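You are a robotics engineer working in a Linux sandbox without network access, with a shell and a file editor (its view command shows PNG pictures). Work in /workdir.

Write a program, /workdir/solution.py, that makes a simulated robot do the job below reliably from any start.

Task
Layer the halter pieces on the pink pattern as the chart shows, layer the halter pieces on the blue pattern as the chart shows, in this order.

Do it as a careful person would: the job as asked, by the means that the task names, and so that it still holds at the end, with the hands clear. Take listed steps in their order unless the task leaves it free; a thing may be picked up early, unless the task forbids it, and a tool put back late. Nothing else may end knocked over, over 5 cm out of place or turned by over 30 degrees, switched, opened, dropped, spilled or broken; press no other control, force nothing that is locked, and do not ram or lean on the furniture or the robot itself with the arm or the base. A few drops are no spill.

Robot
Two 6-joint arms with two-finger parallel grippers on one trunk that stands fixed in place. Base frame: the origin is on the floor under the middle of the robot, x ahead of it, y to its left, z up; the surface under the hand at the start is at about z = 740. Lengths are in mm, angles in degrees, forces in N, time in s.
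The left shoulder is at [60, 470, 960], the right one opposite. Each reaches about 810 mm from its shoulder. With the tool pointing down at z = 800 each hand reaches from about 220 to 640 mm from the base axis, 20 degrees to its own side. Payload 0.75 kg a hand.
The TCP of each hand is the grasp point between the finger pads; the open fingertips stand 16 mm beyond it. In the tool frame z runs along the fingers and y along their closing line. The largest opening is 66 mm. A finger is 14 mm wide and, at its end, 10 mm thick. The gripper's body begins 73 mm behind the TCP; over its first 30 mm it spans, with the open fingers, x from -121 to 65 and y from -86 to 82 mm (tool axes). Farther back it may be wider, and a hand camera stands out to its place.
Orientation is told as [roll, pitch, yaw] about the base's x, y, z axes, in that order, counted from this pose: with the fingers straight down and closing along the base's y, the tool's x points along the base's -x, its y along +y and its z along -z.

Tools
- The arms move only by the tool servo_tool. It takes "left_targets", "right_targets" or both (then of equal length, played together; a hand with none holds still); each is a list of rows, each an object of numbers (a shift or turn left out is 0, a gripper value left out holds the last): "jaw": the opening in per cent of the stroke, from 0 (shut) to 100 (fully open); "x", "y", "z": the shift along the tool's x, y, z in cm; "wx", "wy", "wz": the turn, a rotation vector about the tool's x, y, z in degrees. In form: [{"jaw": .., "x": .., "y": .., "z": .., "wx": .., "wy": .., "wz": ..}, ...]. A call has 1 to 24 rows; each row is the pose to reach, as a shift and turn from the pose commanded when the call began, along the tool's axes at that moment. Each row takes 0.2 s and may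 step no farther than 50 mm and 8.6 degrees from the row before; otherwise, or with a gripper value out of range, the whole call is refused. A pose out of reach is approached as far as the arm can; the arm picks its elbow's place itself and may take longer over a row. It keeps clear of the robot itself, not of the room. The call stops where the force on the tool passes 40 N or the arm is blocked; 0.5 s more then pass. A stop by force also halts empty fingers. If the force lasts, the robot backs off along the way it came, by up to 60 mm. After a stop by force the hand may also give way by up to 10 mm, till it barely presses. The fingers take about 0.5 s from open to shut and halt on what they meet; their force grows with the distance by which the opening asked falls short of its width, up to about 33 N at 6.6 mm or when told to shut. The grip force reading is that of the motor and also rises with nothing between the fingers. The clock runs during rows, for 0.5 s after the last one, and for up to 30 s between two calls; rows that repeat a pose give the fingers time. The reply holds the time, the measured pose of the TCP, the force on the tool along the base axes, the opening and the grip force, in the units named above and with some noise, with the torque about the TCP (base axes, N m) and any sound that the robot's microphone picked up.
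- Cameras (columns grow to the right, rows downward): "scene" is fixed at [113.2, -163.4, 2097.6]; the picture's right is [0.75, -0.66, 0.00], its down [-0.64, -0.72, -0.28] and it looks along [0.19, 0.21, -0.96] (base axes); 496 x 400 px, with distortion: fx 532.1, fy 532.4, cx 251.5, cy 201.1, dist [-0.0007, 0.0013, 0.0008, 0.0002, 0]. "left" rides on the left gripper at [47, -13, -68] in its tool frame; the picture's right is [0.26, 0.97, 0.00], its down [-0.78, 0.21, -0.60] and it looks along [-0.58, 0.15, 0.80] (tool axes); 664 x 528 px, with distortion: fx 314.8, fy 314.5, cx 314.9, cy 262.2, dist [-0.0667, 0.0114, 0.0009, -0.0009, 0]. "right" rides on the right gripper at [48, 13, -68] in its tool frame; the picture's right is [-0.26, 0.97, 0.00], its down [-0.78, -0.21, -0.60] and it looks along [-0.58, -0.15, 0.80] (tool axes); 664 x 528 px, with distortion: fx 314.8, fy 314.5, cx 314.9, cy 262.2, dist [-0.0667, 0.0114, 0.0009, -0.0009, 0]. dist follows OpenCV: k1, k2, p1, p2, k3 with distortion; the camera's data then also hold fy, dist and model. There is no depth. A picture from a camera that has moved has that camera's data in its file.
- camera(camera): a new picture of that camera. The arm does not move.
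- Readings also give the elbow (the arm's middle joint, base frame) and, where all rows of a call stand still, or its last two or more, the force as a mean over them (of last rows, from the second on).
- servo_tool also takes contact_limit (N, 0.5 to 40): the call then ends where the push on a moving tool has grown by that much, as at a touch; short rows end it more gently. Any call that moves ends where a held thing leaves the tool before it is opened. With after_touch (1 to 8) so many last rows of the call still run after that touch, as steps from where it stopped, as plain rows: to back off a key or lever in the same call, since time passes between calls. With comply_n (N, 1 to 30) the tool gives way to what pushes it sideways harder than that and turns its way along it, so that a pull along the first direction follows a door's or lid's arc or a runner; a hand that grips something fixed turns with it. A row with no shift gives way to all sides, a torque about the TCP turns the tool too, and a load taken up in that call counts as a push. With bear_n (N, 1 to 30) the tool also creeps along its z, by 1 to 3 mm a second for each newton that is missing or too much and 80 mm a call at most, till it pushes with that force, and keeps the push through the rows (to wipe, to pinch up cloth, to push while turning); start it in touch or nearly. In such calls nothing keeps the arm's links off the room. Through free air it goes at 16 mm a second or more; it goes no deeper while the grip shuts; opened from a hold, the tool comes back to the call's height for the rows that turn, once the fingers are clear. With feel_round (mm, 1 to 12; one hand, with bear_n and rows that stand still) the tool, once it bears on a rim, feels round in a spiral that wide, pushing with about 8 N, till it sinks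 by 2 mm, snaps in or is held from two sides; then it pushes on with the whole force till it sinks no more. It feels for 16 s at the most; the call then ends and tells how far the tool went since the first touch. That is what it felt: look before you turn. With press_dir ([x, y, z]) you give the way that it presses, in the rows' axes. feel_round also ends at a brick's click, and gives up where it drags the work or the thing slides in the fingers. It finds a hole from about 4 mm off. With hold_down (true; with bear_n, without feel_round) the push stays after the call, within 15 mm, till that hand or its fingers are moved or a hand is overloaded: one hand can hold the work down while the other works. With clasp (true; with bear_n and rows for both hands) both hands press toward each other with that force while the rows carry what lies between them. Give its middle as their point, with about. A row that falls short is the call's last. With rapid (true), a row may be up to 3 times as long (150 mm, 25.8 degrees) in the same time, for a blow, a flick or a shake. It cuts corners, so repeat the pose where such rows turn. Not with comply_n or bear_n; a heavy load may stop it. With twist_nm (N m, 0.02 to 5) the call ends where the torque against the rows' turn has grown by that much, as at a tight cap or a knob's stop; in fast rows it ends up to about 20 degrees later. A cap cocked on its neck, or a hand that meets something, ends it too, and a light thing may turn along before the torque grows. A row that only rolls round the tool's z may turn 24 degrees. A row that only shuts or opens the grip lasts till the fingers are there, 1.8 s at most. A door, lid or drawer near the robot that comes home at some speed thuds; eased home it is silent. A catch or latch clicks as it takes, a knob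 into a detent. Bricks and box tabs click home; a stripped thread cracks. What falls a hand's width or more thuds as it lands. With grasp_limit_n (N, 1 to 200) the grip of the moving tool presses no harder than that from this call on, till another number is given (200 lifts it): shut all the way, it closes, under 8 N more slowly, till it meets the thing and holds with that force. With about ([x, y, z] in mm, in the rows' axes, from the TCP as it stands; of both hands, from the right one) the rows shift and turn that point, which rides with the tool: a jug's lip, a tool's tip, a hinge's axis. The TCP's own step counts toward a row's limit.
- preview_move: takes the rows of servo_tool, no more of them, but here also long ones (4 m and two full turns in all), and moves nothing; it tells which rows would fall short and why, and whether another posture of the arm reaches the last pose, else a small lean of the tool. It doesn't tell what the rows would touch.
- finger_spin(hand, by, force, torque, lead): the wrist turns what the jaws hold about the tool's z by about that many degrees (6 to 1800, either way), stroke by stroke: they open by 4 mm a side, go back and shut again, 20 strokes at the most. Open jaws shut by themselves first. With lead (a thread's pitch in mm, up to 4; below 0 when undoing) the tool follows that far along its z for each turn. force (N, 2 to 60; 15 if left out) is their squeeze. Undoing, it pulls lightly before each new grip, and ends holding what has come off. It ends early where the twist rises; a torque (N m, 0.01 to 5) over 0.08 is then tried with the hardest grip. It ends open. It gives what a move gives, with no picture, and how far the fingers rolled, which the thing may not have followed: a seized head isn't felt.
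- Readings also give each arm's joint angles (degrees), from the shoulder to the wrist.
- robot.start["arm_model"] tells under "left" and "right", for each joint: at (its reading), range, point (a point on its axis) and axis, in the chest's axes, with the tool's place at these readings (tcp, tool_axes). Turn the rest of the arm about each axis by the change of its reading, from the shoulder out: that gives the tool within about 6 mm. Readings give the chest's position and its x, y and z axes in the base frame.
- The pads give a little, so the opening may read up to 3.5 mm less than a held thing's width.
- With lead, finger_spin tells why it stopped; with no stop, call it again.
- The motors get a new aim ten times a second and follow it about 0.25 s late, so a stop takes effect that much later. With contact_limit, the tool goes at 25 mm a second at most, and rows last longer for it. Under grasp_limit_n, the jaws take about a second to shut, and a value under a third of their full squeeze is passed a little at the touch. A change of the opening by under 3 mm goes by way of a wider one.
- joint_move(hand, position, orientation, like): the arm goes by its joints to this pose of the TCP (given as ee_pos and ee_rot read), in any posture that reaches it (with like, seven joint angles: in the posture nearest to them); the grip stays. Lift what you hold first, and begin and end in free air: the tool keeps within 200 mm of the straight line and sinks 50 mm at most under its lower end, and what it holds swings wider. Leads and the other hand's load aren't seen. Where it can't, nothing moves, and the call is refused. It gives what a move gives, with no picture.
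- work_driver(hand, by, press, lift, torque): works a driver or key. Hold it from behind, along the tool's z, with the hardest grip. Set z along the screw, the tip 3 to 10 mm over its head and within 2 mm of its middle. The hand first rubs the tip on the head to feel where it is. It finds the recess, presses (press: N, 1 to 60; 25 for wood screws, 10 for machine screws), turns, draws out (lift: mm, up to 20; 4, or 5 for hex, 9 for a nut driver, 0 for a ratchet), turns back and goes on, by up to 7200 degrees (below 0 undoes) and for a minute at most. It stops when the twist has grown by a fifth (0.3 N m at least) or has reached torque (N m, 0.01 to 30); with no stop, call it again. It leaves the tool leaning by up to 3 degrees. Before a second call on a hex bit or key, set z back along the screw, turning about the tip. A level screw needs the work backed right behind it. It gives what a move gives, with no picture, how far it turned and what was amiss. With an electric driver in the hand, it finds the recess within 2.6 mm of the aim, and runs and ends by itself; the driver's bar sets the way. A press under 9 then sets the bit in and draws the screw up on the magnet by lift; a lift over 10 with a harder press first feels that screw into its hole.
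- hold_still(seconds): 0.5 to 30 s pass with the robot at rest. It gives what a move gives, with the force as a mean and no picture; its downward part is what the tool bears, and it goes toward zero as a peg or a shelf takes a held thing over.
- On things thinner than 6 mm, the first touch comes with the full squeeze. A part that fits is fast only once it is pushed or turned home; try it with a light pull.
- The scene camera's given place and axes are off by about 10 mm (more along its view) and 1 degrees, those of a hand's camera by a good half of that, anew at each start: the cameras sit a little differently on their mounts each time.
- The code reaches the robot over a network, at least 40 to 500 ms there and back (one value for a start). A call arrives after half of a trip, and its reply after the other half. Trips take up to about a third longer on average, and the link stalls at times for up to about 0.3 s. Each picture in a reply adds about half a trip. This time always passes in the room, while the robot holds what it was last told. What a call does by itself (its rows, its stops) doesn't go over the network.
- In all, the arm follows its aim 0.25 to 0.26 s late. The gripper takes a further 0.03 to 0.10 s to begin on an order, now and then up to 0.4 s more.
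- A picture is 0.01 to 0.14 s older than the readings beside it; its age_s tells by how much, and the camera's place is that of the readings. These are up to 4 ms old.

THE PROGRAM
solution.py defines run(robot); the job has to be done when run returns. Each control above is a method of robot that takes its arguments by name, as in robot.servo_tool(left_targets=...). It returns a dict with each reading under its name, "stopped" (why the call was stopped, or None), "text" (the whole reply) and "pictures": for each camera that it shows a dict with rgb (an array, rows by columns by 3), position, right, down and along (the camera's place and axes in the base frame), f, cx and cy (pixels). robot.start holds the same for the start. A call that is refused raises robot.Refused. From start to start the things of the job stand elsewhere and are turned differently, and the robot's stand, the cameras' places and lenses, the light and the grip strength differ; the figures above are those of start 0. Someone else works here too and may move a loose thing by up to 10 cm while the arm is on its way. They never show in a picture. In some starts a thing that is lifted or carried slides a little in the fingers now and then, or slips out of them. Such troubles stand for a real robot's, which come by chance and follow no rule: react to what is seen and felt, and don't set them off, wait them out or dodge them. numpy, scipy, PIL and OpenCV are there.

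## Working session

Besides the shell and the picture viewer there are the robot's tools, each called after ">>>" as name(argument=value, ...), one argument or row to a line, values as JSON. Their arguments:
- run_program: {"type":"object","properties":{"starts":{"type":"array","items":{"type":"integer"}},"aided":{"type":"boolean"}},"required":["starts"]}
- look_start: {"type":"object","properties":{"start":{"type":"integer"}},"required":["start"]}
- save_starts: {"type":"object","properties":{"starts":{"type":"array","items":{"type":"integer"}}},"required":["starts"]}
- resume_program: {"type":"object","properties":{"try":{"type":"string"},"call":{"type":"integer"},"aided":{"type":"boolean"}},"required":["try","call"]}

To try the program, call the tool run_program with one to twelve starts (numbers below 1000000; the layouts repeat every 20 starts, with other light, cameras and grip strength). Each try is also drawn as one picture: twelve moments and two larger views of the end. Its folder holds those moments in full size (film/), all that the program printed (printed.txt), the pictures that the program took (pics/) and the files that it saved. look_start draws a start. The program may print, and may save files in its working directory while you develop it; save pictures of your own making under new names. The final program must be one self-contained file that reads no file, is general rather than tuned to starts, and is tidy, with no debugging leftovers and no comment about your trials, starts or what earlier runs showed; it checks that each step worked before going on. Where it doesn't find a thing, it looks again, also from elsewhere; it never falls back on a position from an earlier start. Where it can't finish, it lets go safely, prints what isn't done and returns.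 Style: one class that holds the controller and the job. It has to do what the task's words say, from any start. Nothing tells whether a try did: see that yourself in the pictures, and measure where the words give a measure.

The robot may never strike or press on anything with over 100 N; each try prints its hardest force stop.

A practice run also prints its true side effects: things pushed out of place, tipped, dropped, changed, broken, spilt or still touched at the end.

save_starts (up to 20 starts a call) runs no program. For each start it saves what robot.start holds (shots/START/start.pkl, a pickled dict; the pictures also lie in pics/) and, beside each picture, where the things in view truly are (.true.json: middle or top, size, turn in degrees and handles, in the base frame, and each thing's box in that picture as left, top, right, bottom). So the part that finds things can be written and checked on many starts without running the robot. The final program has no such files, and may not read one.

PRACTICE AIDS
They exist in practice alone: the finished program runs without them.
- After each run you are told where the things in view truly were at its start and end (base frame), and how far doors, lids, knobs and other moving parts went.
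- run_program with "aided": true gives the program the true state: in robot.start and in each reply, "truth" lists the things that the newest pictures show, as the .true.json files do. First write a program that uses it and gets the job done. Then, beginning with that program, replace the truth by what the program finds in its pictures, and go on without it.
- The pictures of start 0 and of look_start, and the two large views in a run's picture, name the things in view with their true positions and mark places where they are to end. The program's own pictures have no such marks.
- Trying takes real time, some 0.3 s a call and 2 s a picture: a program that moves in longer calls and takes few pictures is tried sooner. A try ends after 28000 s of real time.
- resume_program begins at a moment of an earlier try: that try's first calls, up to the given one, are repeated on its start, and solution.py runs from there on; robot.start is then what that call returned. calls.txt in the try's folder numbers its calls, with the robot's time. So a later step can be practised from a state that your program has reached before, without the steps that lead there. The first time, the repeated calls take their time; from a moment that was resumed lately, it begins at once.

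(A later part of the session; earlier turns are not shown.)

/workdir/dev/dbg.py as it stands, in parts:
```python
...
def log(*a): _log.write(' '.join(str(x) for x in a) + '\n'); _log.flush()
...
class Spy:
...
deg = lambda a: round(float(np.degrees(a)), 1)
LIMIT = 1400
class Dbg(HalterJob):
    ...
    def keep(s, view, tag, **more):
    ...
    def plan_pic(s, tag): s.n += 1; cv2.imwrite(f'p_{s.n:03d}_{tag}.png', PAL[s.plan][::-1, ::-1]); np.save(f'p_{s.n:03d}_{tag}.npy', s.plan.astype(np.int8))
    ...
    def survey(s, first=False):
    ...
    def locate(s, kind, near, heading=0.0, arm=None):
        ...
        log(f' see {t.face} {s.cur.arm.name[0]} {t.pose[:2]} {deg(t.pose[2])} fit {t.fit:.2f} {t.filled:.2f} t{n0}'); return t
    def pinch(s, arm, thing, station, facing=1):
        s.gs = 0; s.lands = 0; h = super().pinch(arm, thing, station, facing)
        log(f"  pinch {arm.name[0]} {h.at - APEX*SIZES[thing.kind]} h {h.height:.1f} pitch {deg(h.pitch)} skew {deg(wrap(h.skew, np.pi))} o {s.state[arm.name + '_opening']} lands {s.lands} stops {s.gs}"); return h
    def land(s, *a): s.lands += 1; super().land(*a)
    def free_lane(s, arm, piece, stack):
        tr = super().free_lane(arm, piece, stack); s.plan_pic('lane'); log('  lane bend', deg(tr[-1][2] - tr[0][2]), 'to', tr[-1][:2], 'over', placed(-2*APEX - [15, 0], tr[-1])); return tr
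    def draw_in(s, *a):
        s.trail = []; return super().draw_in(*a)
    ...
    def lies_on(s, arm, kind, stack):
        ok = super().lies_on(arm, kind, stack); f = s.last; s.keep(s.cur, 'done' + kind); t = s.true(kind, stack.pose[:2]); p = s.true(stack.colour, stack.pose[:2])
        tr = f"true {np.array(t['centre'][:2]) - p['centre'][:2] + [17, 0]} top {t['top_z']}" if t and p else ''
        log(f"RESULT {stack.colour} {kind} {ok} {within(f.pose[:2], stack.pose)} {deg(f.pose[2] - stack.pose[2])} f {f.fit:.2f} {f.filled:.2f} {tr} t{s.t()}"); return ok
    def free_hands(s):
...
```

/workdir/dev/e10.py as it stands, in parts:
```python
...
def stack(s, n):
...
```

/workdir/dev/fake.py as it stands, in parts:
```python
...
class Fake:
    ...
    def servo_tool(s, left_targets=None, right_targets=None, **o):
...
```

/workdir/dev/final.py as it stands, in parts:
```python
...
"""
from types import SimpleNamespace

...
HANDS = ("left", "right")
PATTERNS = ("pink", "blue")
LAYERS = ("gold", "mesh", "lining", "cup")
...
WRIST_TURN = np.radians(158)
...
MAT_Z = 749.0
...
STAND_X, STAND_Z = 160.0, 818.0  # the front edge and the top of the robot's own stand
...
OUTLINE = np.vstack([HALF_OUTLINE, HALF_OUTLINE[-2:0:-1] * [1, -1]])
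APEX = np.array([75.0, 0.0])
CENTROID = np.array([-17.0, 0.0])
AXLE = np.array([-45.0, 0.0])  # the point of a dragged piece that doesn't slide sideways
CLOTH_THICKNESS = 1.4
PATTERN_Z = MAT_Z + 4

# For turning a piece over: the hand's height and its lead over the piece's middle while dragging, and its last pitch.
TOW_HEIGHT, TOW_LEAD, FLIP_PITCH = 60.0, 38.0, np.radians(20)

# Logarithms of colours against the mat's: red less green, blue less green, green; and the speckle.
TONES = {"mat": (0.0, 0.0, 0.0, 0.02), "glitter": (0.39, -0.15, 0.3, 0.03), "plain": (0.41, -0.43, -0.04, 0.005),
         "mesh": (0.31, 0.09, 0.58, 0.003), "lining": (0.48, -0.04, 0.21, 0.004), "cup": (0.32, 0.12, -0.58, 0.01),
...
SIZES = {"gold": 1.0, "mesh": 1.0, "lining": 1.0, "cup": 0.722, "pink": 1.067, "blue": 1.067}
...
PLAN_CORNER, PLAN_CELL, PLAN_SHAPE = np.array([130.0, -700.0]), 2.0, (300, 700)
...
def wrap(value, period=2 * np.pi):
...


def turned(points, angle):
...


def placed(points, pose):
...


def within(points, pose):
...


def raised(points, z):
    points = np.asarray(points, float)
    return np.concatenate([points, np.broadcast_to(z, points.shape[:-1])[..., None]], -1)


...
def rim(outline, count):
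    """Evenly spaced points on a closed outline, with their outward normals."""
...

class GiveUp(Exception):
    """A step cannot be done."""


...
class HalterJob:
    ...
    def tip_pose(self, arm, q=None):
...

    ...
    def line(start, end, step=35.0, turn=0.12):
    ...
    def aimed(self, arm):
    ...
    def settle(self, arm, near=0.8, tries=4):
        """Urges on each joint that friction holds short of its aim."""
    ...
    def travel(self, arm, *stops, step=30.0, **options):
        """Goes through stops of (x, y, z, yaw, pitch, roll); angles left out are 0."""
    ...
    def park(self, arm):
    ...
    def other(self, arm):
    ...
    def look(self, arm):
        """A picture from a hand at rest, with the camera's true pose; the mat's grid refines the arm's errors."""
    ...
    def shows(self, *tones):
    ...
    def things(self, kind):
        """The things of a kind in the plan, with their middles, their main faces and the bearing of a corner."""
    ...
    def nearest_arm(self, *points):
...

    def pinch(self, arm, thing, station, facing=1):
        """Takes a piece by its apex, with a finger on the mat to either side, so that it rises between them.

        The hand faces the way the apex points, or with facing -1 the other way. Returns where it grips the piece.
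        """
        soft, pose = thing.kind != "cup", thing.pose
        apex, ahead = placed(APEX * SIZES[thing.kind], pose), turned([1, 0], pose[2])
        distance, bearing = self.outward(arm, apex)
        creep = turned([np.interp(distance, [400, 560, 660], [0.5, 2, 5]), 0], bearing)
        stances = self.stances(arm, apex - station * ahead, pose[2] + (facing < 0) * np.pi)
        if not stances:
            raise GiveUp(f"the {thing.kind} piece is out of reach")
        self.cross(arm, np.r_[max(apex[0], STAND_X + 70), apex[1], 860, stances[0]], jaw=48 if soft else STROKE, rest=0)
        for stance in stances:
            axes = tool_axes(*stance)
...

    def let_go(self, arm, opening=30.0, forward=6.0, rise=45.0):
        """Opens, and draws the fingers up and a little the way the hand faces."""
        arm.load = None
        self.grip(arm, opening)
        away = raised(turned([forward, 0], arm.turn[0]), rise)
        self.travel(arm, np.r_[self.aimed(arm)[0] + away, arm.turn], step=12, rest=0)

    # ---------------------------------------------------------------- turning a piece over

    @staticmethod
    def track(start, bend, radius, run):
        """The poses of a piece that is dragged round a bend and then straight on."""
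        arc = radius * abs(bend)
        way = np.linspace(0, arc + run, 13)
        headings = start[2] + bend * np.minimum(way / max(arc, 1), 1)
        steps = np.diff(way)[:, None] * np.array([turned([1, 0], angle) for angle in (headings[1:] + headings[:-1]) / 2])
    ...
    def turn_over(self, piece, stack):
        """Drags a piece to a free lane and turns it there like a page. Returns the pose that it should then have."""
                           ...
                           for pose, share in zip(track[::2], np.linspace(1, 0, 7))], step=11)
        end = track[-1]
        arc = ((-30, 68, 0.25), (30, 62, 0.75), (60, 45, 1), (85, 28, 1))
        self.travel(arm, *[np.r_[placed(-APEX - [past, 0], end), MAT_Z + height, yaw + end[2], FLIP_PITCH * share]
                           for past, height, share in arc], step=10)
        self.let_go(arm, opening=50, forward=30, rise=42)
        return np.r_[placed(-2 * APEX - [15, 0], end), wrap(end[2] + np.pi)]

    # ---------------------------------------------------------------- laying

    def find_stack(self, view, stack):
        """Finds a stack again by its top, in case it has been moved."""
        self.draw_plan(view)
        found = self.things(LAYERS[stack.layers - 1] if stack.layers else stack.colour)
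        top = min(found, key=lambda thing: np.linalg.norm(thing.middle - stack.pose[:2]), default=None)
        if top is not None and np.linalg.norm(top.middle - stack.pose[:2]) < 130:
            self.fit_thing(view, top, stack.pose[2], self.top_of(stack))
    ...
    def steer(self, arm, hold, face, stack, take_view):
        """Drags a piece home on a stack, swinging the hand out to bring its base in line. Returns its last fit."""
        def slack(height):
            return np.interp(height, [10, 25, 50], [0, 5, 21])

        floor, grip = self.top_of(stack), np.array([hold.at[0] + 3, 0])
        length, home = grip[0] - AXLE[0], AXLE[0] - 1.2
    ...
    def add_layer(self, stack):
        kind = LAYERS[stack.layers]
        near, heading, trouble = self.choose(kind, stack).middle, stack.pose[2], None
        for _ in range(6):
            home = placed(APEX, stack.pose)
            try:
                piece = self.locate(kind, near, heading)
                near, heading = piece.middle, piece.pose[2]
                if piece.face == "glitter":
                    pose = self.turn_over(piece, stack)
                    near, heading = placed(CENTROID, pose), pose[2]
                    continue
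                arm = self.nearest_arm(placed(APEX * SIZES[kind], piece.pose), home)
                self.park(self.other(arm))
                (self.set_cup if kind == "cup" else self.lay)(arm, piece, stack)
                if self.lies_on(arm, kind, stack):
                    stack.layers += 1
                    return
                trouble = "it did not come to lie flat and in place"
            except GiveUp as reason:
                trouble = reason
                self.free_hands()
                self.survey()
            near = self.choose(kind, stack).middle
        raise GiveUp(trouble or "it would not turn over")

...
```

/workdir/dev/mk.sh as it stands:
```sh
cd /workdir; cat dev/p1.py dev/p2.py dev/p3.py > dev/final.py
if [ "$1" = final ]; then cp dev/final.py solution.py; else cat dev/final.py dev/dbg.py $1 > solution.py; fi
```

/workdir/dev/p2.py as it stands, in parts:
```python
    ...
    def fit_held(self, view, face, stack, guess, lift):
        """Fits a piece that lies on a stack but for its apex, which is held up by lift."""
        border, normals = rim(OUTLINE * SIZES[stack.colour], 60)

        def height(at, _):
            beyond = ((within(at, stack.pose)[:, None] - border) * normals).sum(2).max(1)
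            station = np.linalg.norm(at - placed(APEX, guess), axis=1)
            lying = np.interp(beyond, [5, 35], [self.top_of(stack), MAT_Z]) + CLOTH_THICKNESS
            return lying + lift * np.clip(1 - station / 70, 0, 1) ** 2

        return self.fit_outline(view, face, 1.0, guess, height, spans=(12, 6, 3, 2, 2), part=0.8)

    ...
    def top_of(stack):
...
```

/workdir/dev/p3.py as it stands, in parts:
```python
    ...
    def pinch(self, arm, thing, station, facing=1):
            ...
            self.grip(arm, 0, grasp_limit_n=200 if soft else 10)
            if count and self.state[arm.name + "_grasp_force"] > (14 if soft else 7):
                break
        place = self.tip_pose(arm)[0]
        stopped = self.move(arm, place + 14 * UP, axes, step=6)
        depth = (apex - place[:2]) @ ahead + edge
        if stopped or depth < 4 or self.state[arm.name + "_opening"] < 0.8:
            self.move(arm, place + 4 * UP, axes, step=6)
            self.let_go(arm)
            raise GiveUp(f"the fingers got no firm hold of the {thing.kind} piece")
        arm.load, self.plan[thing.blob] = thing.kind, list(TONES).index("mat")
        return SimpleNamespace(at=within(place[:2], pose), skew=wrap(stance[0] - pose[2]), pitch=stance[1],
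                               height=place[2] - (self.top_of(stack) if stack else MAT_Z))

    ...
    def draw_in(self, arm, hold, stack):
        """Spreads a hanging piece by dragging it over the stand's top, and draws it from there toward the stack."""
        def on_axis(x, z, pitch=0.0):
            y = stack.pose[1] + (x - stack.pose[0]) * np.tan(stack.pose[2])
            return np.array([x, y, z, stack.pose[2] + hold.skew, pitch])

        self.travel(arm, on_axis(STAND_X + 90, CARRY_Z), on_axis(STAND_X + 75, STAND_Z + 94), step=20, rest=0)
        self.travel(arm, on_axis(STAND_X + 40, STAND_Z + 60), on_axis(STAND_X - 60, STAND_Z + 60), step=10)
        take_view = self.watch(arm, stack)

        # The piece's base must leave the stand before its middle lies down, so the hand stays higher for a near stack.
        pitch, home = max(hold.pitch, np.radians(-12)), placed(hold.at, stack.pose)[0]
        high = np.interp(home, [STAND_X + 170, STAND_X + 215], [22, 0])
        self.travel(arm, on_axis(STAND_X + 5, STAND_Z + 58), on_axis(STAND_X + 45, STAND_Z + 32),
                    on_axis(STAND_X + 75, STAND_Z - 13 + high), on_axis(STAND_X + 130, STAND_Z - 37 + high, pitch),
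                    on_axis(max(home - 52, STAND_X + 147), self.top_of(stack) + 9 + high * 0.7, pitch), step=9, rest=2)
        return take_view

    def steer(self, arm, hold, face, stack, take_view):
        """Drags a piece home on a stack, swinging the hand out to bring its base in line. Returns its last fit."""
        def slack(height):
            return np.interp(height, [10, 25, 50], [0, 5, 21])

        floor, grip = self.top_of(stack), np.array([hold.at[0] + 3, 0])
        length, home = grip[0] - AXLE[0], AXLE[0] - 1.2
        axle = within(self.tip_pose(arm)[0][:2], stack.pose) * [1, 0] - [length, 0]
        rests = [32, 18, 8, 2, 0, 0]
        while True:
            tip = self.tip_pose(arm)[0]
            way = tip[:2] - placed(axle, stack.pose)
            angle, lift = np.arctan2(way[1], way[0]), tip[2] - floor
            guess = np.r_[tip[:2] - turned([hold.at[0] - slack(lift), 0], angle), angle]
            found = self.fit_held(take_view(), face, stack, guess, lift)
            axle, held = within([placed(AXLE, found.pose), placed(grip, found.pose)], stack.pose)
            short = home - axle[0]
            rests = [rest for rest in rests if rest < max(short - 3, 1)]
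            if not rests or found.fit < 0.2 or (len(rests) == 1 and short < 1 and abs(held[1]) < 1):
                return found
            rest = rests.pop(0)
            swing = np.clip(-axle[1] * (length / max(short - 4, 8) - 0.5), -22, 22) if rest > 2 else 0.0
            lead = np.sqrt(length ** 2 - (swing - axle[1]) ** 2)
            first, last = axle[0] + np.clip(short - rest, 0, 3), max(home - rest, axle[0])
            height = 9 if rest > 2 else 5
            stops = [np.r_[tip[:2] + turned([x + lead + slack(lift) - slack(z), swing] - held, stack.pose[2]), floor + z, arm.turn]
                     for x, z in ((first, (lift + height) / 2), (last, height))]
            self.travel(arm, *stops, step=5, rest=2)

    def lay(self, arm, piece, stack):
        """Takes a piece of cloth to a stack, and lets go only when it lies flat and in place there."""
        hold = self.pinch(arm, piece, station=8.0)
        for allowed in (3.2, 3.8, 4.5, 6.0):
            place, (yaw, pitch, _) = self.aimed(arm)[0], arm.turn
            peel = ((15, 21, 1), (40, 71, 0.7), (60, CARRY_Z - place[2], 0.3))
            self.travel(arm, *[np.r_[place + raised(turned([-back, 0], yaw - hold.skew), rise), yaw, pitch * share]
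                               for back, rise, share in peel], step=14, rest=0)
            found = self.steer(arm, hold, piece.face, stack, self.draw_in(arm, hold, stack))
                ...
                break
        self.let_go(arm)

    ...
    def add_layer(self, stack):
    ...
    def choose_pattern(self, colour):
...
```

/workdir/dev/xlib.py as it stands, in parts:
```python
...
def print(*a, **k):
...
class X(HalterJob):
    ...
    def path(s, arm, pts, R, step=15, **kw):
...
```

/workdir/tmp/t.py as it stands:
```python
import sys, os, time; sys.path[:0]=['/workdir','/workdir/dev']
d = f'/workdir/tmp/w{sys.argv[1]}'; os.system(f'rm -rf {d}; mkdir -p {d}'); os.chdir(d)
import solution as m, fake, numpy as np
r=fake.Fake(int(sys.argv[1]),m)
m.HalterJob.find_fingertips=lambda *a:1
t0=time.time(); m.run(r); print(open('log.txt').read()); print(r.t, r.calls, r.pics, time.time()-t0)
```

```bash
cd /workdir; cp dev/p3.py dev/p3_old.py; python - <<'E'
import re
p=open('dev/p1.py').read()
p=p.replace('''CLOTH_THICKNESS = 1.4
''','''CLOTH_THICKNESS = 1.4

# Poses within a piece that put the apex, the left corner or the right corner (index -1) in the apex's place.
CORNERS = np.array([[0.0, 0.0, 0.0], [-23.0, 9.5, 2.133], [-23.0, -9.5, -2.133]])
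''')
p=p.replace('''def raised(points, z):''','''def joined(pose, part):
    return np.r_[placed(part[:2], pose), pose[2] + part[2]]


def inverse(pose):
    return np.r_[-turned(pose[:2], -pose[2]), -pose[2]]


def raised(points, z):''')
open('dev/p1.py','w').write(p)

p=open('dev/p3.py').read()
p=p.replace('''    def pinch(self, arm, thing, station, facing=1):
        """Takes a piece by its apex, with a finger on the mat to either side, so that it rises between them.

        The hand faces the way the apex points, or with facing -1 the other way. Returns where it grips the piece.
        """
        soft, pose = thing.kind != "cup", thing.pose
''','''    def pinch(self, arm, thing, station, facing=1, corner=0):
        """Takes a piece by a corner, with a finger on the mat to either side, so that it rises between them.

        The hand faces the way the corner points, or with facing -1 the other way. Returns where it grips the piece.
        """
        soft, pose = thing.kind != "cup", joined(thing.pose, CORNERS[corner])
''')
a=p.index('    # ---------------------------------------------------------------- turning a piece over'); b=p.index('    # ---------------------------------------------------------------- laying')
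new='''    # ---------------------------------------------------------------- towing the gold

    @staticmethod
    def bent_track(start, bend, radius, run):
        """The poses of a piece that is towed round a bend and then straight on."""
        arc = radius * abs(bend)
        way = np.linspace(0, arc + run, 13)
        headings = start[2] + bend * np.minimum(way / max(arc, 1), 1)
        middle = (headings[1:] + headings[:-1]) / 2
        steps = np.diff(way)[:, None] * np.column_stack([np.cos(middle), np.sin(middle)])
        return trailing(placed(AXLE, start) + np.vstack([[0, 0], np.cumsum(steps, axis=0)]), headings)

    @staticmethod
    def smooth_track(start, end):
        """The poses of a piece that is towed along a curve which runs out straight into a pose."""
        span = np.linalg.norm(placed(AXLE, end) - placed(AXLE, start))
        knots = np.array([placed(AXLE + [span * share, 0], pose)
                          for share, pose in ((0, start), (0.22, start), (-0.55, end), (-0.3, end), (0, end))])
        t = np.linspace(0, 1, 19)[:, None]
        for _ in range(4):
            ahead = np.diff(knots, axis=-2)
            knots = knots[..., :-1, :] + t[..., None] * ahead
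        return trailing(knots[:, 0], np.unwrap(np.r_[start[2], np.arctan2(ahead[:, 0, 1], ahead[:, 0, 0])])[1:])

    def room_for(self, piece):
        """How far each cell of the plan is from anything but bare mat and from any other piece; the mat's bounds."""
        own = ndimage.binary_dilation(piece.blob, iterations=3)
        taken = np.any([thing.blob for kind in LAYERS for thing in self.things(kind)], axis=0) & ~own
        bare, free = (ndimage.distance_transform_edt(area) * PLAN_CELL for area in (self.shows("mat") | own, ~taken))
        low, high = np.percentile(self.cells[bare > 4], [0.2, 99.8], axis=0) + [[-6], [6]]
        return SimpleNamespace(bare=bare, free=free, low=low, high=high)

    @staticmethod
    def lack(distances, points, wanted):
        """The share of the room wanted round some points that is missing."""
        cells = np.moveaxis((points - PLAN_CORNER) / PLAN_CELL, -1, 0)
        return np.mean(np.clip(1 - ndimage.map_coordinates(distances, cells, order=1) / wanted, 0, 1), axis=-1)

    def rate(self, room, corner, track, flip=False):
        """A tow by a corner with the hand that suits it best, the pose in which it leaves the piece, and its cost."""
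        last = joined(track[-1], [-2 * APEX[0] - FLIP_GAIN, 0, np.pi]) if flip else track[-1]
        swept = along(BODY, np.vstack([track, last]))
        grip, hands = placed(APEX, track[0]), along(np.array([[TOW_LEAD, 0]]), track)[:, 0]
        cost = (900 * self.lack(room.free, swept[-1], 10) + 1200 * self.lack(room.free, swept, 6).max()
                + 300 * self.lack(room.bare, placed(FINGER_ROOM, track[0]), 10)
                + 20 * np.abs(swept - np.clip(swept, room.low, room.high)).sum(2).mean(1).max()
                + 8 * max(min(STAND_X + 36, hands[0, 0]) - hands[:, 0].min(), 0)
                + 4 * max(STAND_X + 25 + 45 * abs(np.sin(track[0, 2])) - grip[0], 0))
        points = np.vstack([grip, hands, placed(APEX, last) if flip else hands[-1]])
        headings, options = np.r_[track[0, 2], track[:, 2], track[-1, 2]], []
        for arm in self.arms.values():
            x, y = (points - arm.points[1, :2]).T
            distance = np.hypot(x, y)
            strain = (0.8 * max(distance[0] - 550, 0) + flip * 0.5 * max(distance[-1] - 570, 0)
                      + 2 * max(distance.max() - 640, 0) + 2 * max(190 - distance.min(), 0))
            for facing in (1, -1):
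                twist = np.abs(wrap(headings + (facing < 0) * np.pi - np.arctan2(y, x))).max()
                if twist < WRIST_TURN:
                    options.append((strain + 3 * twist, arm.name, facing))
        strain, hand, facing = min(options, default=(np.inf, HANDS[0], 1))
        return SimpleNamespace(arm=self.arms[hand], facing=facing, corner=corner, track=track, flip=flip, home=False,
                               result=joined(last, inverse(CORNERS[-corner if flip else corner])), cost=cost + strain)

    def way_home(self, room, pose, stack):
        """The best tow from a pose onto a stack. Only a long and nearly straight one brings a piece in line."""
        tows = []
        for corner in (1, -1):
            track = self.smooth_track(joined(pose, CORNERS[corner]), joined(stack.pose, CORNERS[corner]))
            steps = np.linalg.norm(np.diff(along(AXLE[None], track)[:, 0], axis=0), axis=1) + 1e-3
            curvature = np.abs(np.diff(track[:, 2]) / steps).max()
            tow = self.rate(room, corner, track) if curvature < 1 / 25 else SimpleNamespace(cost=np.inf)
            tow.cost += 8000 * max(curvature - 1 / 300, 0) + 0.6 * max(170 - steps.sum(), 0) + 0.05 * steps.sum()
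            tow.home = True
            tows.append(tow)
        return min(tows, key=lambda tow: tow.cost)

    def next_tow(self, piece, stack):
        """Tows a piece home if it can; else turns it over or shifts it, to where it has a good way home."""
        room, flip = self.room_for(piece), piece.face == "glitter"
        best = SimpleNamespace(cost=np.inf) if flip else self.way_home(room, piece.pose, stack)
        if best.cost < FAIR_TOW:
            return best
        tows = []
        for corner in (0, 1, -1):
            for bend, radius, run in itertools.product(np.radians(np.arange(-108, 109, 12)), (70, 140, 280), range(0, 280, 20)):
                if radius * abs(bend) + run < 300 and (bend or radius == 70):
                    tow = self.rate(room, corner, self.bent_track(joined(piece.pose, CORNERS[corner]), bend, radius, run), flip)
                    tow.cost += 25 * abs(bend) + 0.03 * run + (0 if flip else FAIR_TOW)
                    tows.append(tow)
        for tow in sorted(tows, key=lambda tow: tow.cost):
            if tow.cost > best.cost:
                break
            tow.cost += self.way_home(room, tow.result, stack).cost
            best = min(best, tow, key=lambda tow: tow.cost)
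        if best.cost == np.inf:
            raise GiveUp("there is no way to tow the gold piece")
        return best

    def tow(self, piece, tow, stack):
        """Drags a piece by a lifted corner, turns it like a page if it is to be turned, and lets the corner fall."""
        arm, track = tow.arm, tow.track
        self.park(self.other(arm))
        hold = self.pinch(arm, piece, station=7.0, facing=tow.facing, corner=tow.corner)
        yaw, pitch, _ = arm.turn
        yaw -= wrap(yaw - track[0, 2] - (tow.facing < 0) * np.pi) + track[0, 2]
        height = TOW_HEIGHT if not tow.home else self.choice("height", HOME_HEIGHT)
        lead = hold.at[0] - slack(height)
        shares = np.linspace(0, 1, len(track))
        floors = MAT_Z + tow.home * (PATTERN_Z - MAT_Z) * np.minimum(2 * shares, 1)
        last = 0.0 if not tow.home else pitch + tow.facing * self.choice("lean", 0.0)
        self.travel(arm, *[np.r_[placed([lead, hold.at[1]], pose), floor + height, yaw + pose[2], pitch + (last - pitch) * min(1.5 * share, 1)]
                           for pose, floor, share in zip(track, floors, shares)][::2], step=11, rest=2)
        end = track[-1]
        if tow.flip:
            arc = ((-30, 68, 0.25), (30, 62, 0.75), (60, 45, 1), (85, 28, 1))
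            self.travel(arm, *[np.r_[placed(-APEX - [past, 0], end), MAT_Z + z, yaw + end[2], -tow.facing * FLIP_PITCH * share]
                               for past, z, share in arc], step=10)
            self.let_go(arm, opening=50, forward=-30 * tow.facing, rise=42)
        elif tow.home:
            self.settle(arm)
            self.let_go(arm, opening=16, forward=0)
        else:
            self.travel(arm, np.r_[placed([hold.at[0] - slack(HOME_HEIGHT), 0], end), MAT_Z + HOME_HEIGHT, arm.turn], step=8)
            self.let_go(arm, opening=16, forward=0)

    def choice(self, name, value):
        return value

'''
p=p[:a]+new+p[b:]
p=p.replace('''        def slack(height):
            return np.interp(height, [10, 25, 50], [0, 5, 21])

''','')
p=p.replace('''                if piece.face == "glitter":
                    pose = self.turn_over(piece, stack)
                    near, heading = placed(CENTROID, pose), pose[2]
                    continue
                arm = self.nearest_arm(placed(APEX * SIZES[kind], piece.pose), home)
                self.park(self.other(arm))
                (self.set_cup if kind == "cup" else self.lay)(arm, piece, stack)
''','''                if kind == "gold":
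                    tow = self.next_tow(piece, stack)
                    self.tow(piece, tow, stack)
                    arm, near, heading = tow.arm, placed(CENTROID, tow.result), tow.result[2]
                    if not tow.home:
                        continue
                else:
                    arm = self.nearest_arm(placed(APEX * SIZES[kind], piece.pose), home)
                    self.park(self.other(arm))
                    (self.set_cup if kind == "cup" else self.lay)(arm, piece, stack)
''')
open('dev/p3.py','w').write(p)

p=open('dev/p1.py').read()
p=p.replace('from types import','import itertools\nfrom types import')
p=p.replace('''TOW_HEIGHT, TOW_LEAD, FLIP_PITCH = 60.0, 38.0, np.radians(20)
''','''TOW_HEIGHT, TOW_LEAD, FLIP_PITCH = 60.0, 38.0, np.radians(20)
FLIP_GAIN, HOME_HEIGHT, FAIR_TOW = 19.0, 30.0, 150.0
FINGER_ROOM = APEX + [[x, y] for x in (-12, -2) for y in (-34, -24, 24, 34)]
''')
p=p.replace('''def raised(points, z):''','''def along(points, poses):
    """Points of a piece in each of its poses."""
    cos, sin, (x, y) = np.cos(poses[:, 2:]), np.sin(poses[:, 2:]), points.T
    return np.stack([cos * x - sin * y, sin * x + cos * y], -1) + poses[:, None, :2]


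def trailing(axles, headings):
    """The poses of a piece from the places of its axle."""
    return np.column_stack([axles - AXLE[0] * np.column_stack([np.cos(headings), np.sin(headings)]), headings])


def slack(height):
    """How far a corner comes back toward the piece when it is lifted."""
    return np.interp(height, [10, 25, 50, 60], [0, 5, 21, 30])


def raised(points, z):''')
p=p.replace('''class GiveUp(Exception):''','''BODY = np.vstack([rim(OUTLINE, 30)[0], rim((OUTLINE + CENTROID) / 2, 15)[0]])


class GiveUp(Exception):''')
open('dev/p1.py','w').write(p)
E
sh dev/mk.sh
cat > tmp/lane.py <<'E'
import sys, os, time; sys.path[:0]=['/workdir','/workdir/dev']; os.chdir('/workdir/tmp')
import final as m, fake, numpy as np, cv2
from types import SimpleNamespace as NS
PAL = np.array([[60,120,60],[0,215,255],[0,128,128],[255,255,255],[150,190,240],[40,40,40],[200,100,255],[255,150,60],[128,0,128]], np.uint8)
ims=[]; px = lambda P: np.rint((np.asarray(P) - m.PLAN_CORNER)/2)[..., ::-1].astype(np.int32)
for n in (1, 0, 2, 12, 15, 16):
  for second in (0, 1):
    r = fake.Fake(n, m); j = m.HalterJob(r)
    I = r.items
    if second:
        for k in (2, 4, 6, 8): I[k]['pose'] = I[0]['pose']
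        I[2]['face'] = 'plain'
    piece = I[2 + second]; stacks = {c: NS(colour=c, pose=I[k]['pose'], layers=4*second*(1-k)) for k, c in enumerate(m.PATTERNS)}; j.stacks = stacks; im = None
    for step in range(3):
        plan = np.full(m.PLAN_SHAPE, 8, np.uint8); cv2.fillPoly(plan, [px(r.b + np.array([[-185, -440], [185, -440], [185, 440], [-185, 440]]))], 0)
        for it in [x for x in I if x is not piece] + [piece]: cv2.fillPoly(plan, [px(m.placed(m.OUTLINE*m.SIZES[it['kind']], it['pose']))], list(m.TONES).index(it['face']))
        blob = cv2.fillPoly(np.zeros(m.PLAN_SHAPE, np.uint8), [px(m.placed(m.OUTLINE, piece['pose']))], 1) > 0
        j.plan = plan.astype(int); t0 = time.time()
        tow = j.next_tow(NS(pose=piece['pose'], blob=blob, face=piece['face']), stacks[m.PATTERNS[second]]); tr = tow.track
        st = np.linalg.norm(np.diff(m.along(m.AXLE[None], tr)[:, 0], axis=0), axis=1)
        print(n, second, 'home' if tow.home else 'flip' if tow.flip else 'shift', tow.arm.name, 'corner', tow.corner, 'facing', tow.facing, 'bend', np.degrees(tr[-1][2] - tr[0][2]).round(), 'len', st.sum().round(), 'R', (1/(1e-4 + np.abs(np.diff(tr[:, 2])/(st + 1e-6)).max())).round(), 'cost', round(tow.cost), 'grip', m.placed(m.APEX, tr[0]).round(), 'to', tow.result[:2].round(), np.degrees(m.wrap(tow.result[2])).round(), round(time.time() - t0, 1))
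        if im is None: im = PAL[plan].copy()
        for p in tr[::3]: cv2.polylines(im, [px(m.placed(m.placed(m.OUTLINE, m.inverse(m.CORNERS[tow.corner])), p))], True, (255, 0, 0) if tow.home else (0, 215, 255), 1)
        if tow.home: break
        cv2.polylines(im, [px(m.placed(m.OUTLINE, tow.result))], True, (0, 0, 255), 2); piece['pose'] = tow.result; piece['face'] = 'plain'
    ims.append(im[::-1, ::-1][70:, 20:520])
cv2.imwrite('a.png', np.vstack([np.hstack(ims[i:i+4]) for i in range(0, 12, 4)]))
E
OMP_NUM_THREADS=1 python tmp/lane.py
```

```text
1 0 flip left corner 0 facing -1 bend 48.0 len 99.0 R 70.0 cost 100 grip [237. 316.] to [361. 355.] 48.0 2.8
1 0 home left corner -1 facing 1 bend -48.0 len 215.0 R 153.0 cost 40 grip [373. 260.] to [312. 143.] 0.0 0.5
1 1 flip right corner 0 facing -1 bend -12.0 len 219.0 R 272.0 cost 105 grip [413. -30.] to [440. -16.] -12.0 2.4
1 1 home right corner -1 facing -1 bend 12.0 len 229.0 R 437.0 cost 43 grip [363. -75.] to [ 312. -203.] 0.0 0.4
0 0 flip left corner 0 facing -1 bend 48.0 len 99.0 R 70.0 cost 106 grip [287. 466.] to [411. 505.] 48.0 3.0
0 0 home left corner -1 facing 1 bend -48.0 len 215.0 R 153.0 cost 41 grip [423. 410.] to [362. 293.] 0.0 0.5
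0 1 flip left corner 0 facing -1 bend -12.0 len 215.0 R 85.0 cost 85 grip [463. 120.] to [494. 137.] -12.0 2.9
0 1 home left corner -1 facing 1 bend 12.0 len 235.0 R 544.0 cost 45 grip [417.  79.] to [362. -53.] 0.0 0.3
2 0 flip left corner 0 facing -1 bend 48.0 len 99.0 R 70.0 cost 125 grip [237. 466.] to [361. 505.] 48.0 2.1
2 0 home left corner -1 facing 1 bend -48.0 len 215.0 R 153.0 cost 41 grip [373. 410.] to [312. 293.] 0.0 0.4
2 1 flip left corner 0 facing -1 bend -12.0 len 215.0 R 85.0 cost 63 grip [413. 120.] to [444. 137.] -12.0 2.1
2 1 home left corner -1 facing 1 bend 12.0 len 235.0 R 544.0 cost 45 grip [367.  79.] to [312. -53.] 0.0 0.3
12 0 flip left corner 0 facing -1 bend 48.0 len 99.0 R 70.0 cost 109 grip [237. 416.] to [361. 455.] 48.0 2.8
12 0 home left corner -1 facing 1 bend -48.0 len 215.0 R 153.0 cost 41 grip [373. 360.] to [312. 243.] 0.0 0.4
12 1 flip left corner 0 facing -1 bend -12.0 len 219.0 R 272.0 cost 102 grip [413.  70.] to [440.  84.] -12.0 2.3
12 1 home left corner -1 facing 1 bend 12.0 len 229.0 R 437.0 cost 66 grip [363.  25.] to [ 312. -103.] 0.0 0.2
15 0 flip left corner 0 facing -1 bend 48.0 len 99.0 R 70.0 cost 106 grip [287. 416.] to [411. 455.] 48.0 2.1
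15 0 home left corner -1 facing 1 bend -48.0 len 215.0 R 153.0 cost 41 grip [423. 360.] to [362. 243.] 0.0 0.3
15 1 flip left corner 0 facing -1 bend -12.0 len 219.0 R 272.0 cost 178 grip [463.  70.] to [490.  84.] -12.0 2.1
15 1 home right corner -1 facing -1 bend 12.0 len 229.0 R 437.0 cost 99 grip [413.  25.] to [ 362. -103.] 0.0 0.3
16 0 flip left corner 0 facing -1 bend 72.0 len 128.0 R 70.0 cost 172 grip [187. 366.] to [266. 398.] 72.0 2.0
16 0 home left corner -1 facing 1 bend -72.0 len 207.0 R 90.0 cost 78 grip [316. 315.] to [262. 193.] 0.0 0.3
16 1 flip left corner 0 facing -1 bend -12.0 len 209.0 R 138.0 cost 81 grip [363.  20.] to [399.  34.] -12.0 1.5
16 1 home right corner -1 facing -1 bend 12.0 len 236.0 R 679.0 cost 46 grip [322. -24.] to [ 262. -153.] 0.0 0.2
```

View /workdir/tmp/a.png

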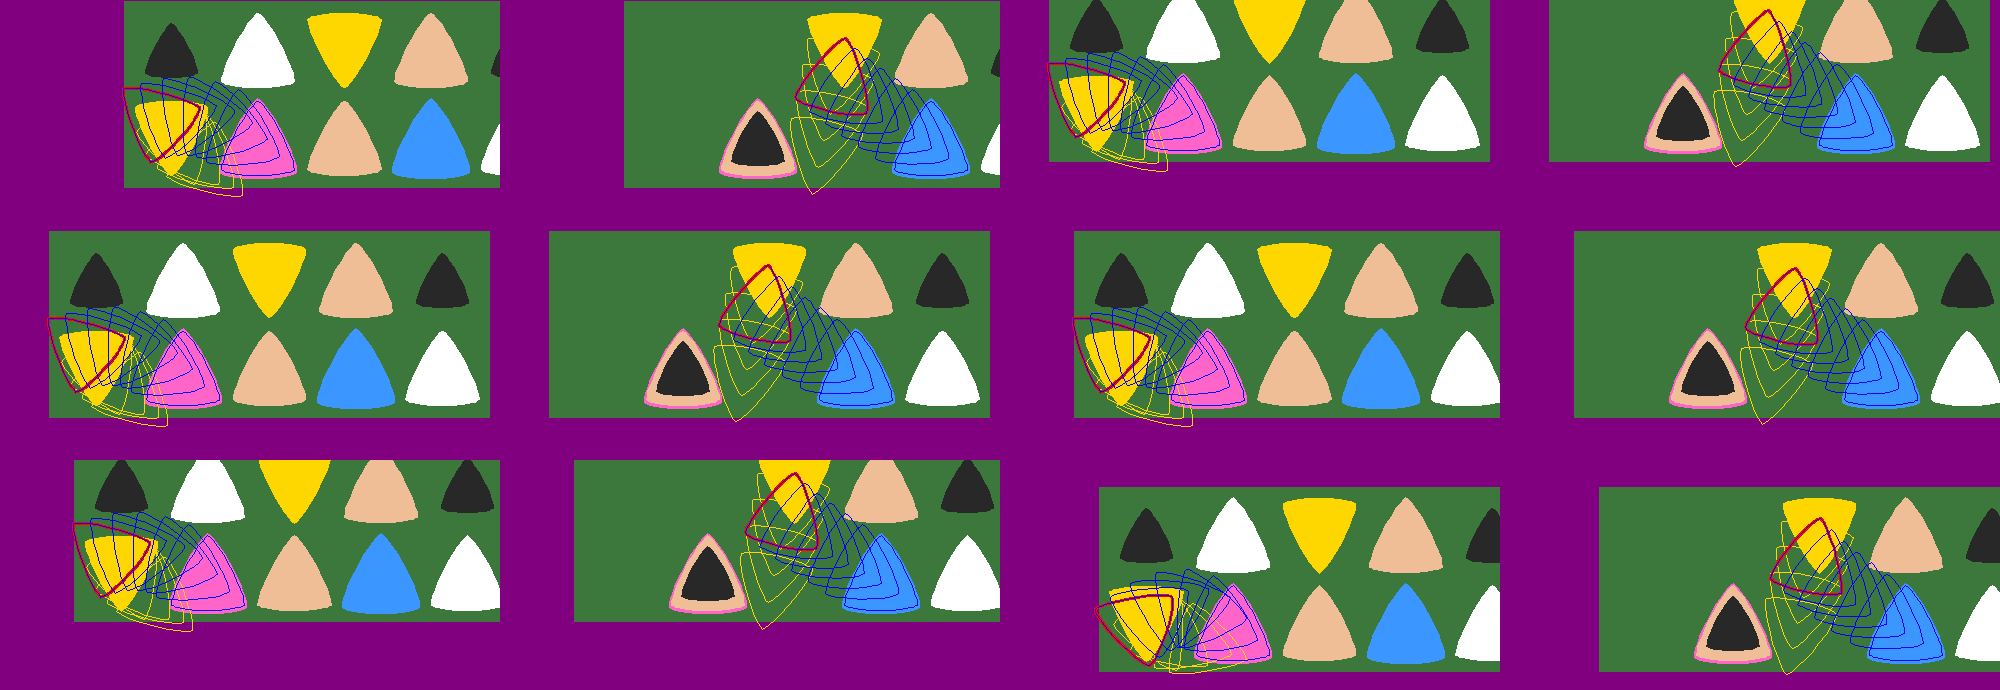

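```bash
cd /workdir; python - <<'E'
p=open('dev/p3.py').read()
p=p.replace('''                    on_axis(max(home - 52, STAND_X + 147), self.top_of(stack) + 9 + high * 0.7, pitch), step=9, rest=2)''',
'''                    on_axis(max(home - 52 - slack(self.lay_height), STAND_X + 147),
                            self.top_of(stack) + max(self.lay_height, 9 + high * 0.7), pitch), step=9, rest=2)''')
p=p.replace("height = 9 if rest > 2 else 5","height = max(self.lay_height, 9) if rest > 2 else self.lay_height")
p=p.replace('''        hold = self.pinch(arm, piece, station=8.0)
''','''        hold = self.pinch(arm, piece, station=8.0)
        self.lay_height = self.choice("lay", 5.0)
''')
p=p.replace('''                break
        self.let_go(arm)
''','''                break
        self.let_go(arm, forward=0)
''')
open('dev/p3.py','w').write(p)
p=open('dev/p2.py').read()
p=p.replace("spans=(12, 6, 3, 2, 2), part=0.8)","spans=(12, 6, 3, 2, 2), part=0.8 if lift < 15 else 0.66)")
open('dev/p2.py','w').write(p)
p=open('dev/dbg.py').read()
p=p.replace('''    def pinch(s, arm, thing, station, facing=1):
        s.gs = 0; s.lands = 0; h = super().pinch(arm, thing, station, facing)''','''    def pinch(s, arm, thing, station, facing=1, corner=0):
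        s.gs = 0; s.lands = 0; h = super().pinch(arm, thing, station, facing, corner)''')
a=p.index('    def free_lane'); b=p.index('    def draw_in')
p=p[:a]+'''    def next_tow(s, piece, stack):
        t = super().next_tow(piece, stack); s.plan_pic('lane'); tr = t.track
        log('  tow', 'home' if t.home else 'flip' if t.flip else 'shift', t.arm.name[0], 'corner', t.corner, 'facing', t.facing, 'bend', deg(tr[-1][2] - tr[0][2]), 'cost', round(t.cost), 'to', t.result[:2], deg(wrap(t.result[2]))); return t
    def tow(s, piece, tow, stack):
        s.towed = tow; super().tow(piece, tow, stack)
    def let_go(s, arm, *a, **k):
        if arm.load == 'gold': s.keep(s.look(arm), 'release', tip=s.tip_pose(arm)); log('  release miss', s.tip_pose(arm)[0] - s.aimed(arm)[0], 'o', s.state[arm.name + '_opening'])
        super().let_go(arm, *a, **k)
'''+p[b:]
p=p.replace('''        if r: log('  STOP\'''','''        if 'short' in s.state['text']: log('  SHORT', s.state['text'][:200])
        if r: log('  STOP\'''')
p=p.replace('''        log(f"RESULT {stack.colour}''','''        if kind == 'gold':
            c = CORNERS[s.towed.corner]; got = joined(f.pose, c); tr += f" axle {within(placed(AXLE, got), s.towed.track[-1]) - AXLE} corner {within(placed(APEX, got), s.towed.track[-1]) - APEX}"
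        log(f"RESULT {stack.colour}''')
open('dev/dbg.py','w').write(p)
E
cat > dev/e19.py <<'E'


class Ex(Dbg):
    def choice(s, name, value):
        v = s.rng.choice({'height': [20, 30, 30, 40, 50], 'lean': [0, 0, 0.25] if s.stacks['pink'].pose[0] > 290 else [0], 'lay': [18, 28]}[name]); log('  choice', name, v); return float(v)
    def lies_on(s, arm, kind, stack):
        s.ok = super().lies_on(arm, kind, stack); return True
    def worst_miss(s, pose, stack): return min(Dbg.worst_miss(pose, stack), 3.1)
    def run(s):
        s.rng = np.random.default_rng(int(s.robot.start['pictures']['left']['rgb'].sum()))
        s.survey(first=True)
        for colour in PATTERNS:
            pattern = s.locate(colour, s.choose_pattern(colour).middle)
            s.stacks[colour] = SimpleNamespace(colour=colour, pose=pattern.pose, layers=0)
        try:
            for _ in range(3): s.add_layer(s.stacks['pink'])
            stack = s.stacks['blue']; s.add_layer(stack); stack.layers = 0
            for corner in (0, 1, -1):
                try:
                    piece = s.locate('gold', placed(CENTROID, stack.pose), 0.0)
                    a, b = joined(piece.pose, CORNERS[corner]), joined(joined(stack.pose, CORNERS[corner]), [4, 0, 0]); b[2] = a[2] + wrap(b[2] - a[2])
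                    log('TUG', corner, 'wanted axle', within(placed(AXLE, b), a) - AXLE, 'corner', within(placed(APEX, b), a) - APEX)
                    tow = s.rate(s.room_for(piece), corner, np.linspace(a, b, 3)); tow.home = True
                    s.tow(piece, tow, stack); s.lies_on(tow.arm, 'gold', stack)
                except GiveUp: s.free_hands()
        except GiveUp: log('gave up')
        s.free_hands(); arm = s.arms['left']
        s.travel(arm, [260, 330, 860], [240, 330, 775], jaw=48)
        r = s.robot.servo_tool(left_targets=[{'x': 2.5}, {'x': 5}, {'x': 7}, {'x': 7, 'z': -1}]); log('SHORTTEST', r['stopped'], r['text'][:500])
        r = s.robot.servo_tool(left_targets=[{'x': -3}]); log(r['left_ee_pos'], arm.command[0])
def run(robot):
    try: Ex(Spy(robot)).run()
    except Exception: log(traceback.format_exc()[-900:])
E
sed -i 's/^LIMIT = 1400/LIMIT = 800/' dev/dbg.py
sh dev/mk.sh dev/e19.py; OMP_NUM_THREADS=1 timeout 500 python tmp/t.py 1 2>&1 | cut -c1-200 | tail -60
```

```text
survey 48 [8, 8] [array([0., 0.]), array([0., 0.])] gold2 mesh2 lini2 cup2 pink1 blue1
 see pink l [311.4 142.5] -0.0 fit 0.88 1.00 t48
 see blue r [ 311.3 -202.4] 0.0 fit 0.87 1.00 t53
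 see glitter l [311.8 315.8] 180.0 fit 0.99 1.00 t58
  tow flip l corner 0 facing -1 bend 48.0 cost 110 to [360.9 355.1] 48.0
  pinch l [-6.6 -0.3] h -0.0 pitch 0.0 skew 0.0 o 1.5 lands 1 stops 0
  release miss [ 1.2  0.9 -0.3] o 1.5
 see plain l [365.7 349.4] 45.1 fit 0.98 1.00 t95
  tow home l corner -1 facing 1 bend -45.2 cost 39 to [311.4 142.5] -0.0
  pinch l [-7.4 -0.3] h 0.0 pitch 0.0 skew 0.0 o 1.5 lands 1 stops 0
  choice height 50
  choice lean 0.0
  release miss [-1.2  2.3 -7. ] o 1.5
RESULT pink gold False [0. 0.] -0.0 f 0.00 0.00  axle [-0.  0.] corner [-0.  0.] t135
 see mesh l [487.7 142.8] 0.0 fit 0.98 1.00 t135
  pinch l [-10.1   1.8] h -0.4 pitch -6.0 skew 0.0 o 1.5 lands 1 stops 0
  choice lay 18
  steer -53/-0.8/-0 f72,96 | -33/-0.5/+2 f80,100 | -20/-0.5/+1 f76,100 | -10/-0.3/+3 f74,100 | -3/-0.3/+0 f90,100 | -1/-0.6/-0 f87,100
  held [-1.3 -0.4] 0.2 worst 1.6
RESULT pink mesh True [0.1 2.4] -0.0 f 0.75 0.99  t194
 see lining r [311.7 -29.8] 0.0 fit 0.99 1.00 t194
  pinch l [-8.8  3.2] h -0.8 pitch -12.0 skew 0.0 o 1.5 lands 1 stops 0
  choice lay 18
  steer -53/-1.2/-1 f70,94 | -34/-0.5/+3 f75,94 | -20/-0.5/+1 f76,97 | -10/-2.3/+1 f64,100 | -4/-2.0/+2 f85,100 | -1/-1.5/-1 f70,100 | -1/-1.5/-1 f73,100
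  held [-1.4 -1.5] 0.0 worst 2.1
RESULT pink lining True [0.3 1.5] 0.2 f 0.70 0.98  t263
 see plain l [365.7 349.3] 45.1 fit 0.98 1.00 t263
  tow home l corner -1 facing 1 bend -45.1 cost 426 to [ 311.3 -202.4] 0.0
  pinch l [-7.4 -0.3] h -0.0 pitch 0.0 skew 0.0 o 1.5 lands 1 stops 0
  choice height 30
  choice lean 0.25
TROUBLE solution.GiveUp: the left hand cannot reach [ 279. -229.  783.]
  release miss [-2.7  0.9 -7.8] o 1.5
survey 326 [25, 17] [array([0., 0.]), array([0., 0.])] gold2 mesh1 lini1 cup2 pink0 blue1
 see glitter r [487.5 -30.1] 180.0 fit 0.99 1.00 t326
  tow flip r corner 0 facing -1 bend -12.0 cost 91 to [439.1 -16.6] -12.0
  pinch r [-5.7  1.7] h -0.0 pitch 0.0 skew 0.0 o 1.5 lands 1 stops 0
  release miss [-1.3 -2.9 -9.5] o 1.5
 see plain r [433.6 -16.2] -11.6 fit 0.98 1.00 t361
  tow home r corner -1 facing -1 bend 11.6 cost 21 to [ 311.3 -202.4] 0.0
  pinch r [-5.6  0.2] h -0.0 pitch 0.0 skew 0.0 o 1.5 lands 1 stops 0
  choice height 30
  choice lean 0.0
  release miss [-0.6 -1.5 -1. ] o 1.5
RESULT blue gold False [ 0. -0.] -0.0 f 0.00 0.00  axle [-0.  0.] corner [-0.  0.] t398
TROUBLE solution.GiveUp: the gold piece is not where it was
TROUBLE solution.GiveUp: the gold piece is not where it was
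TROUBLE solution.GiveUp: the gold piece is not where it was
SHORTTEST None 
[202.564730071011, 330.95661603862584, 800.2000381057866] [242.6 331.  790.2]

438.79999999999154 214 72 90.75152730941772
```

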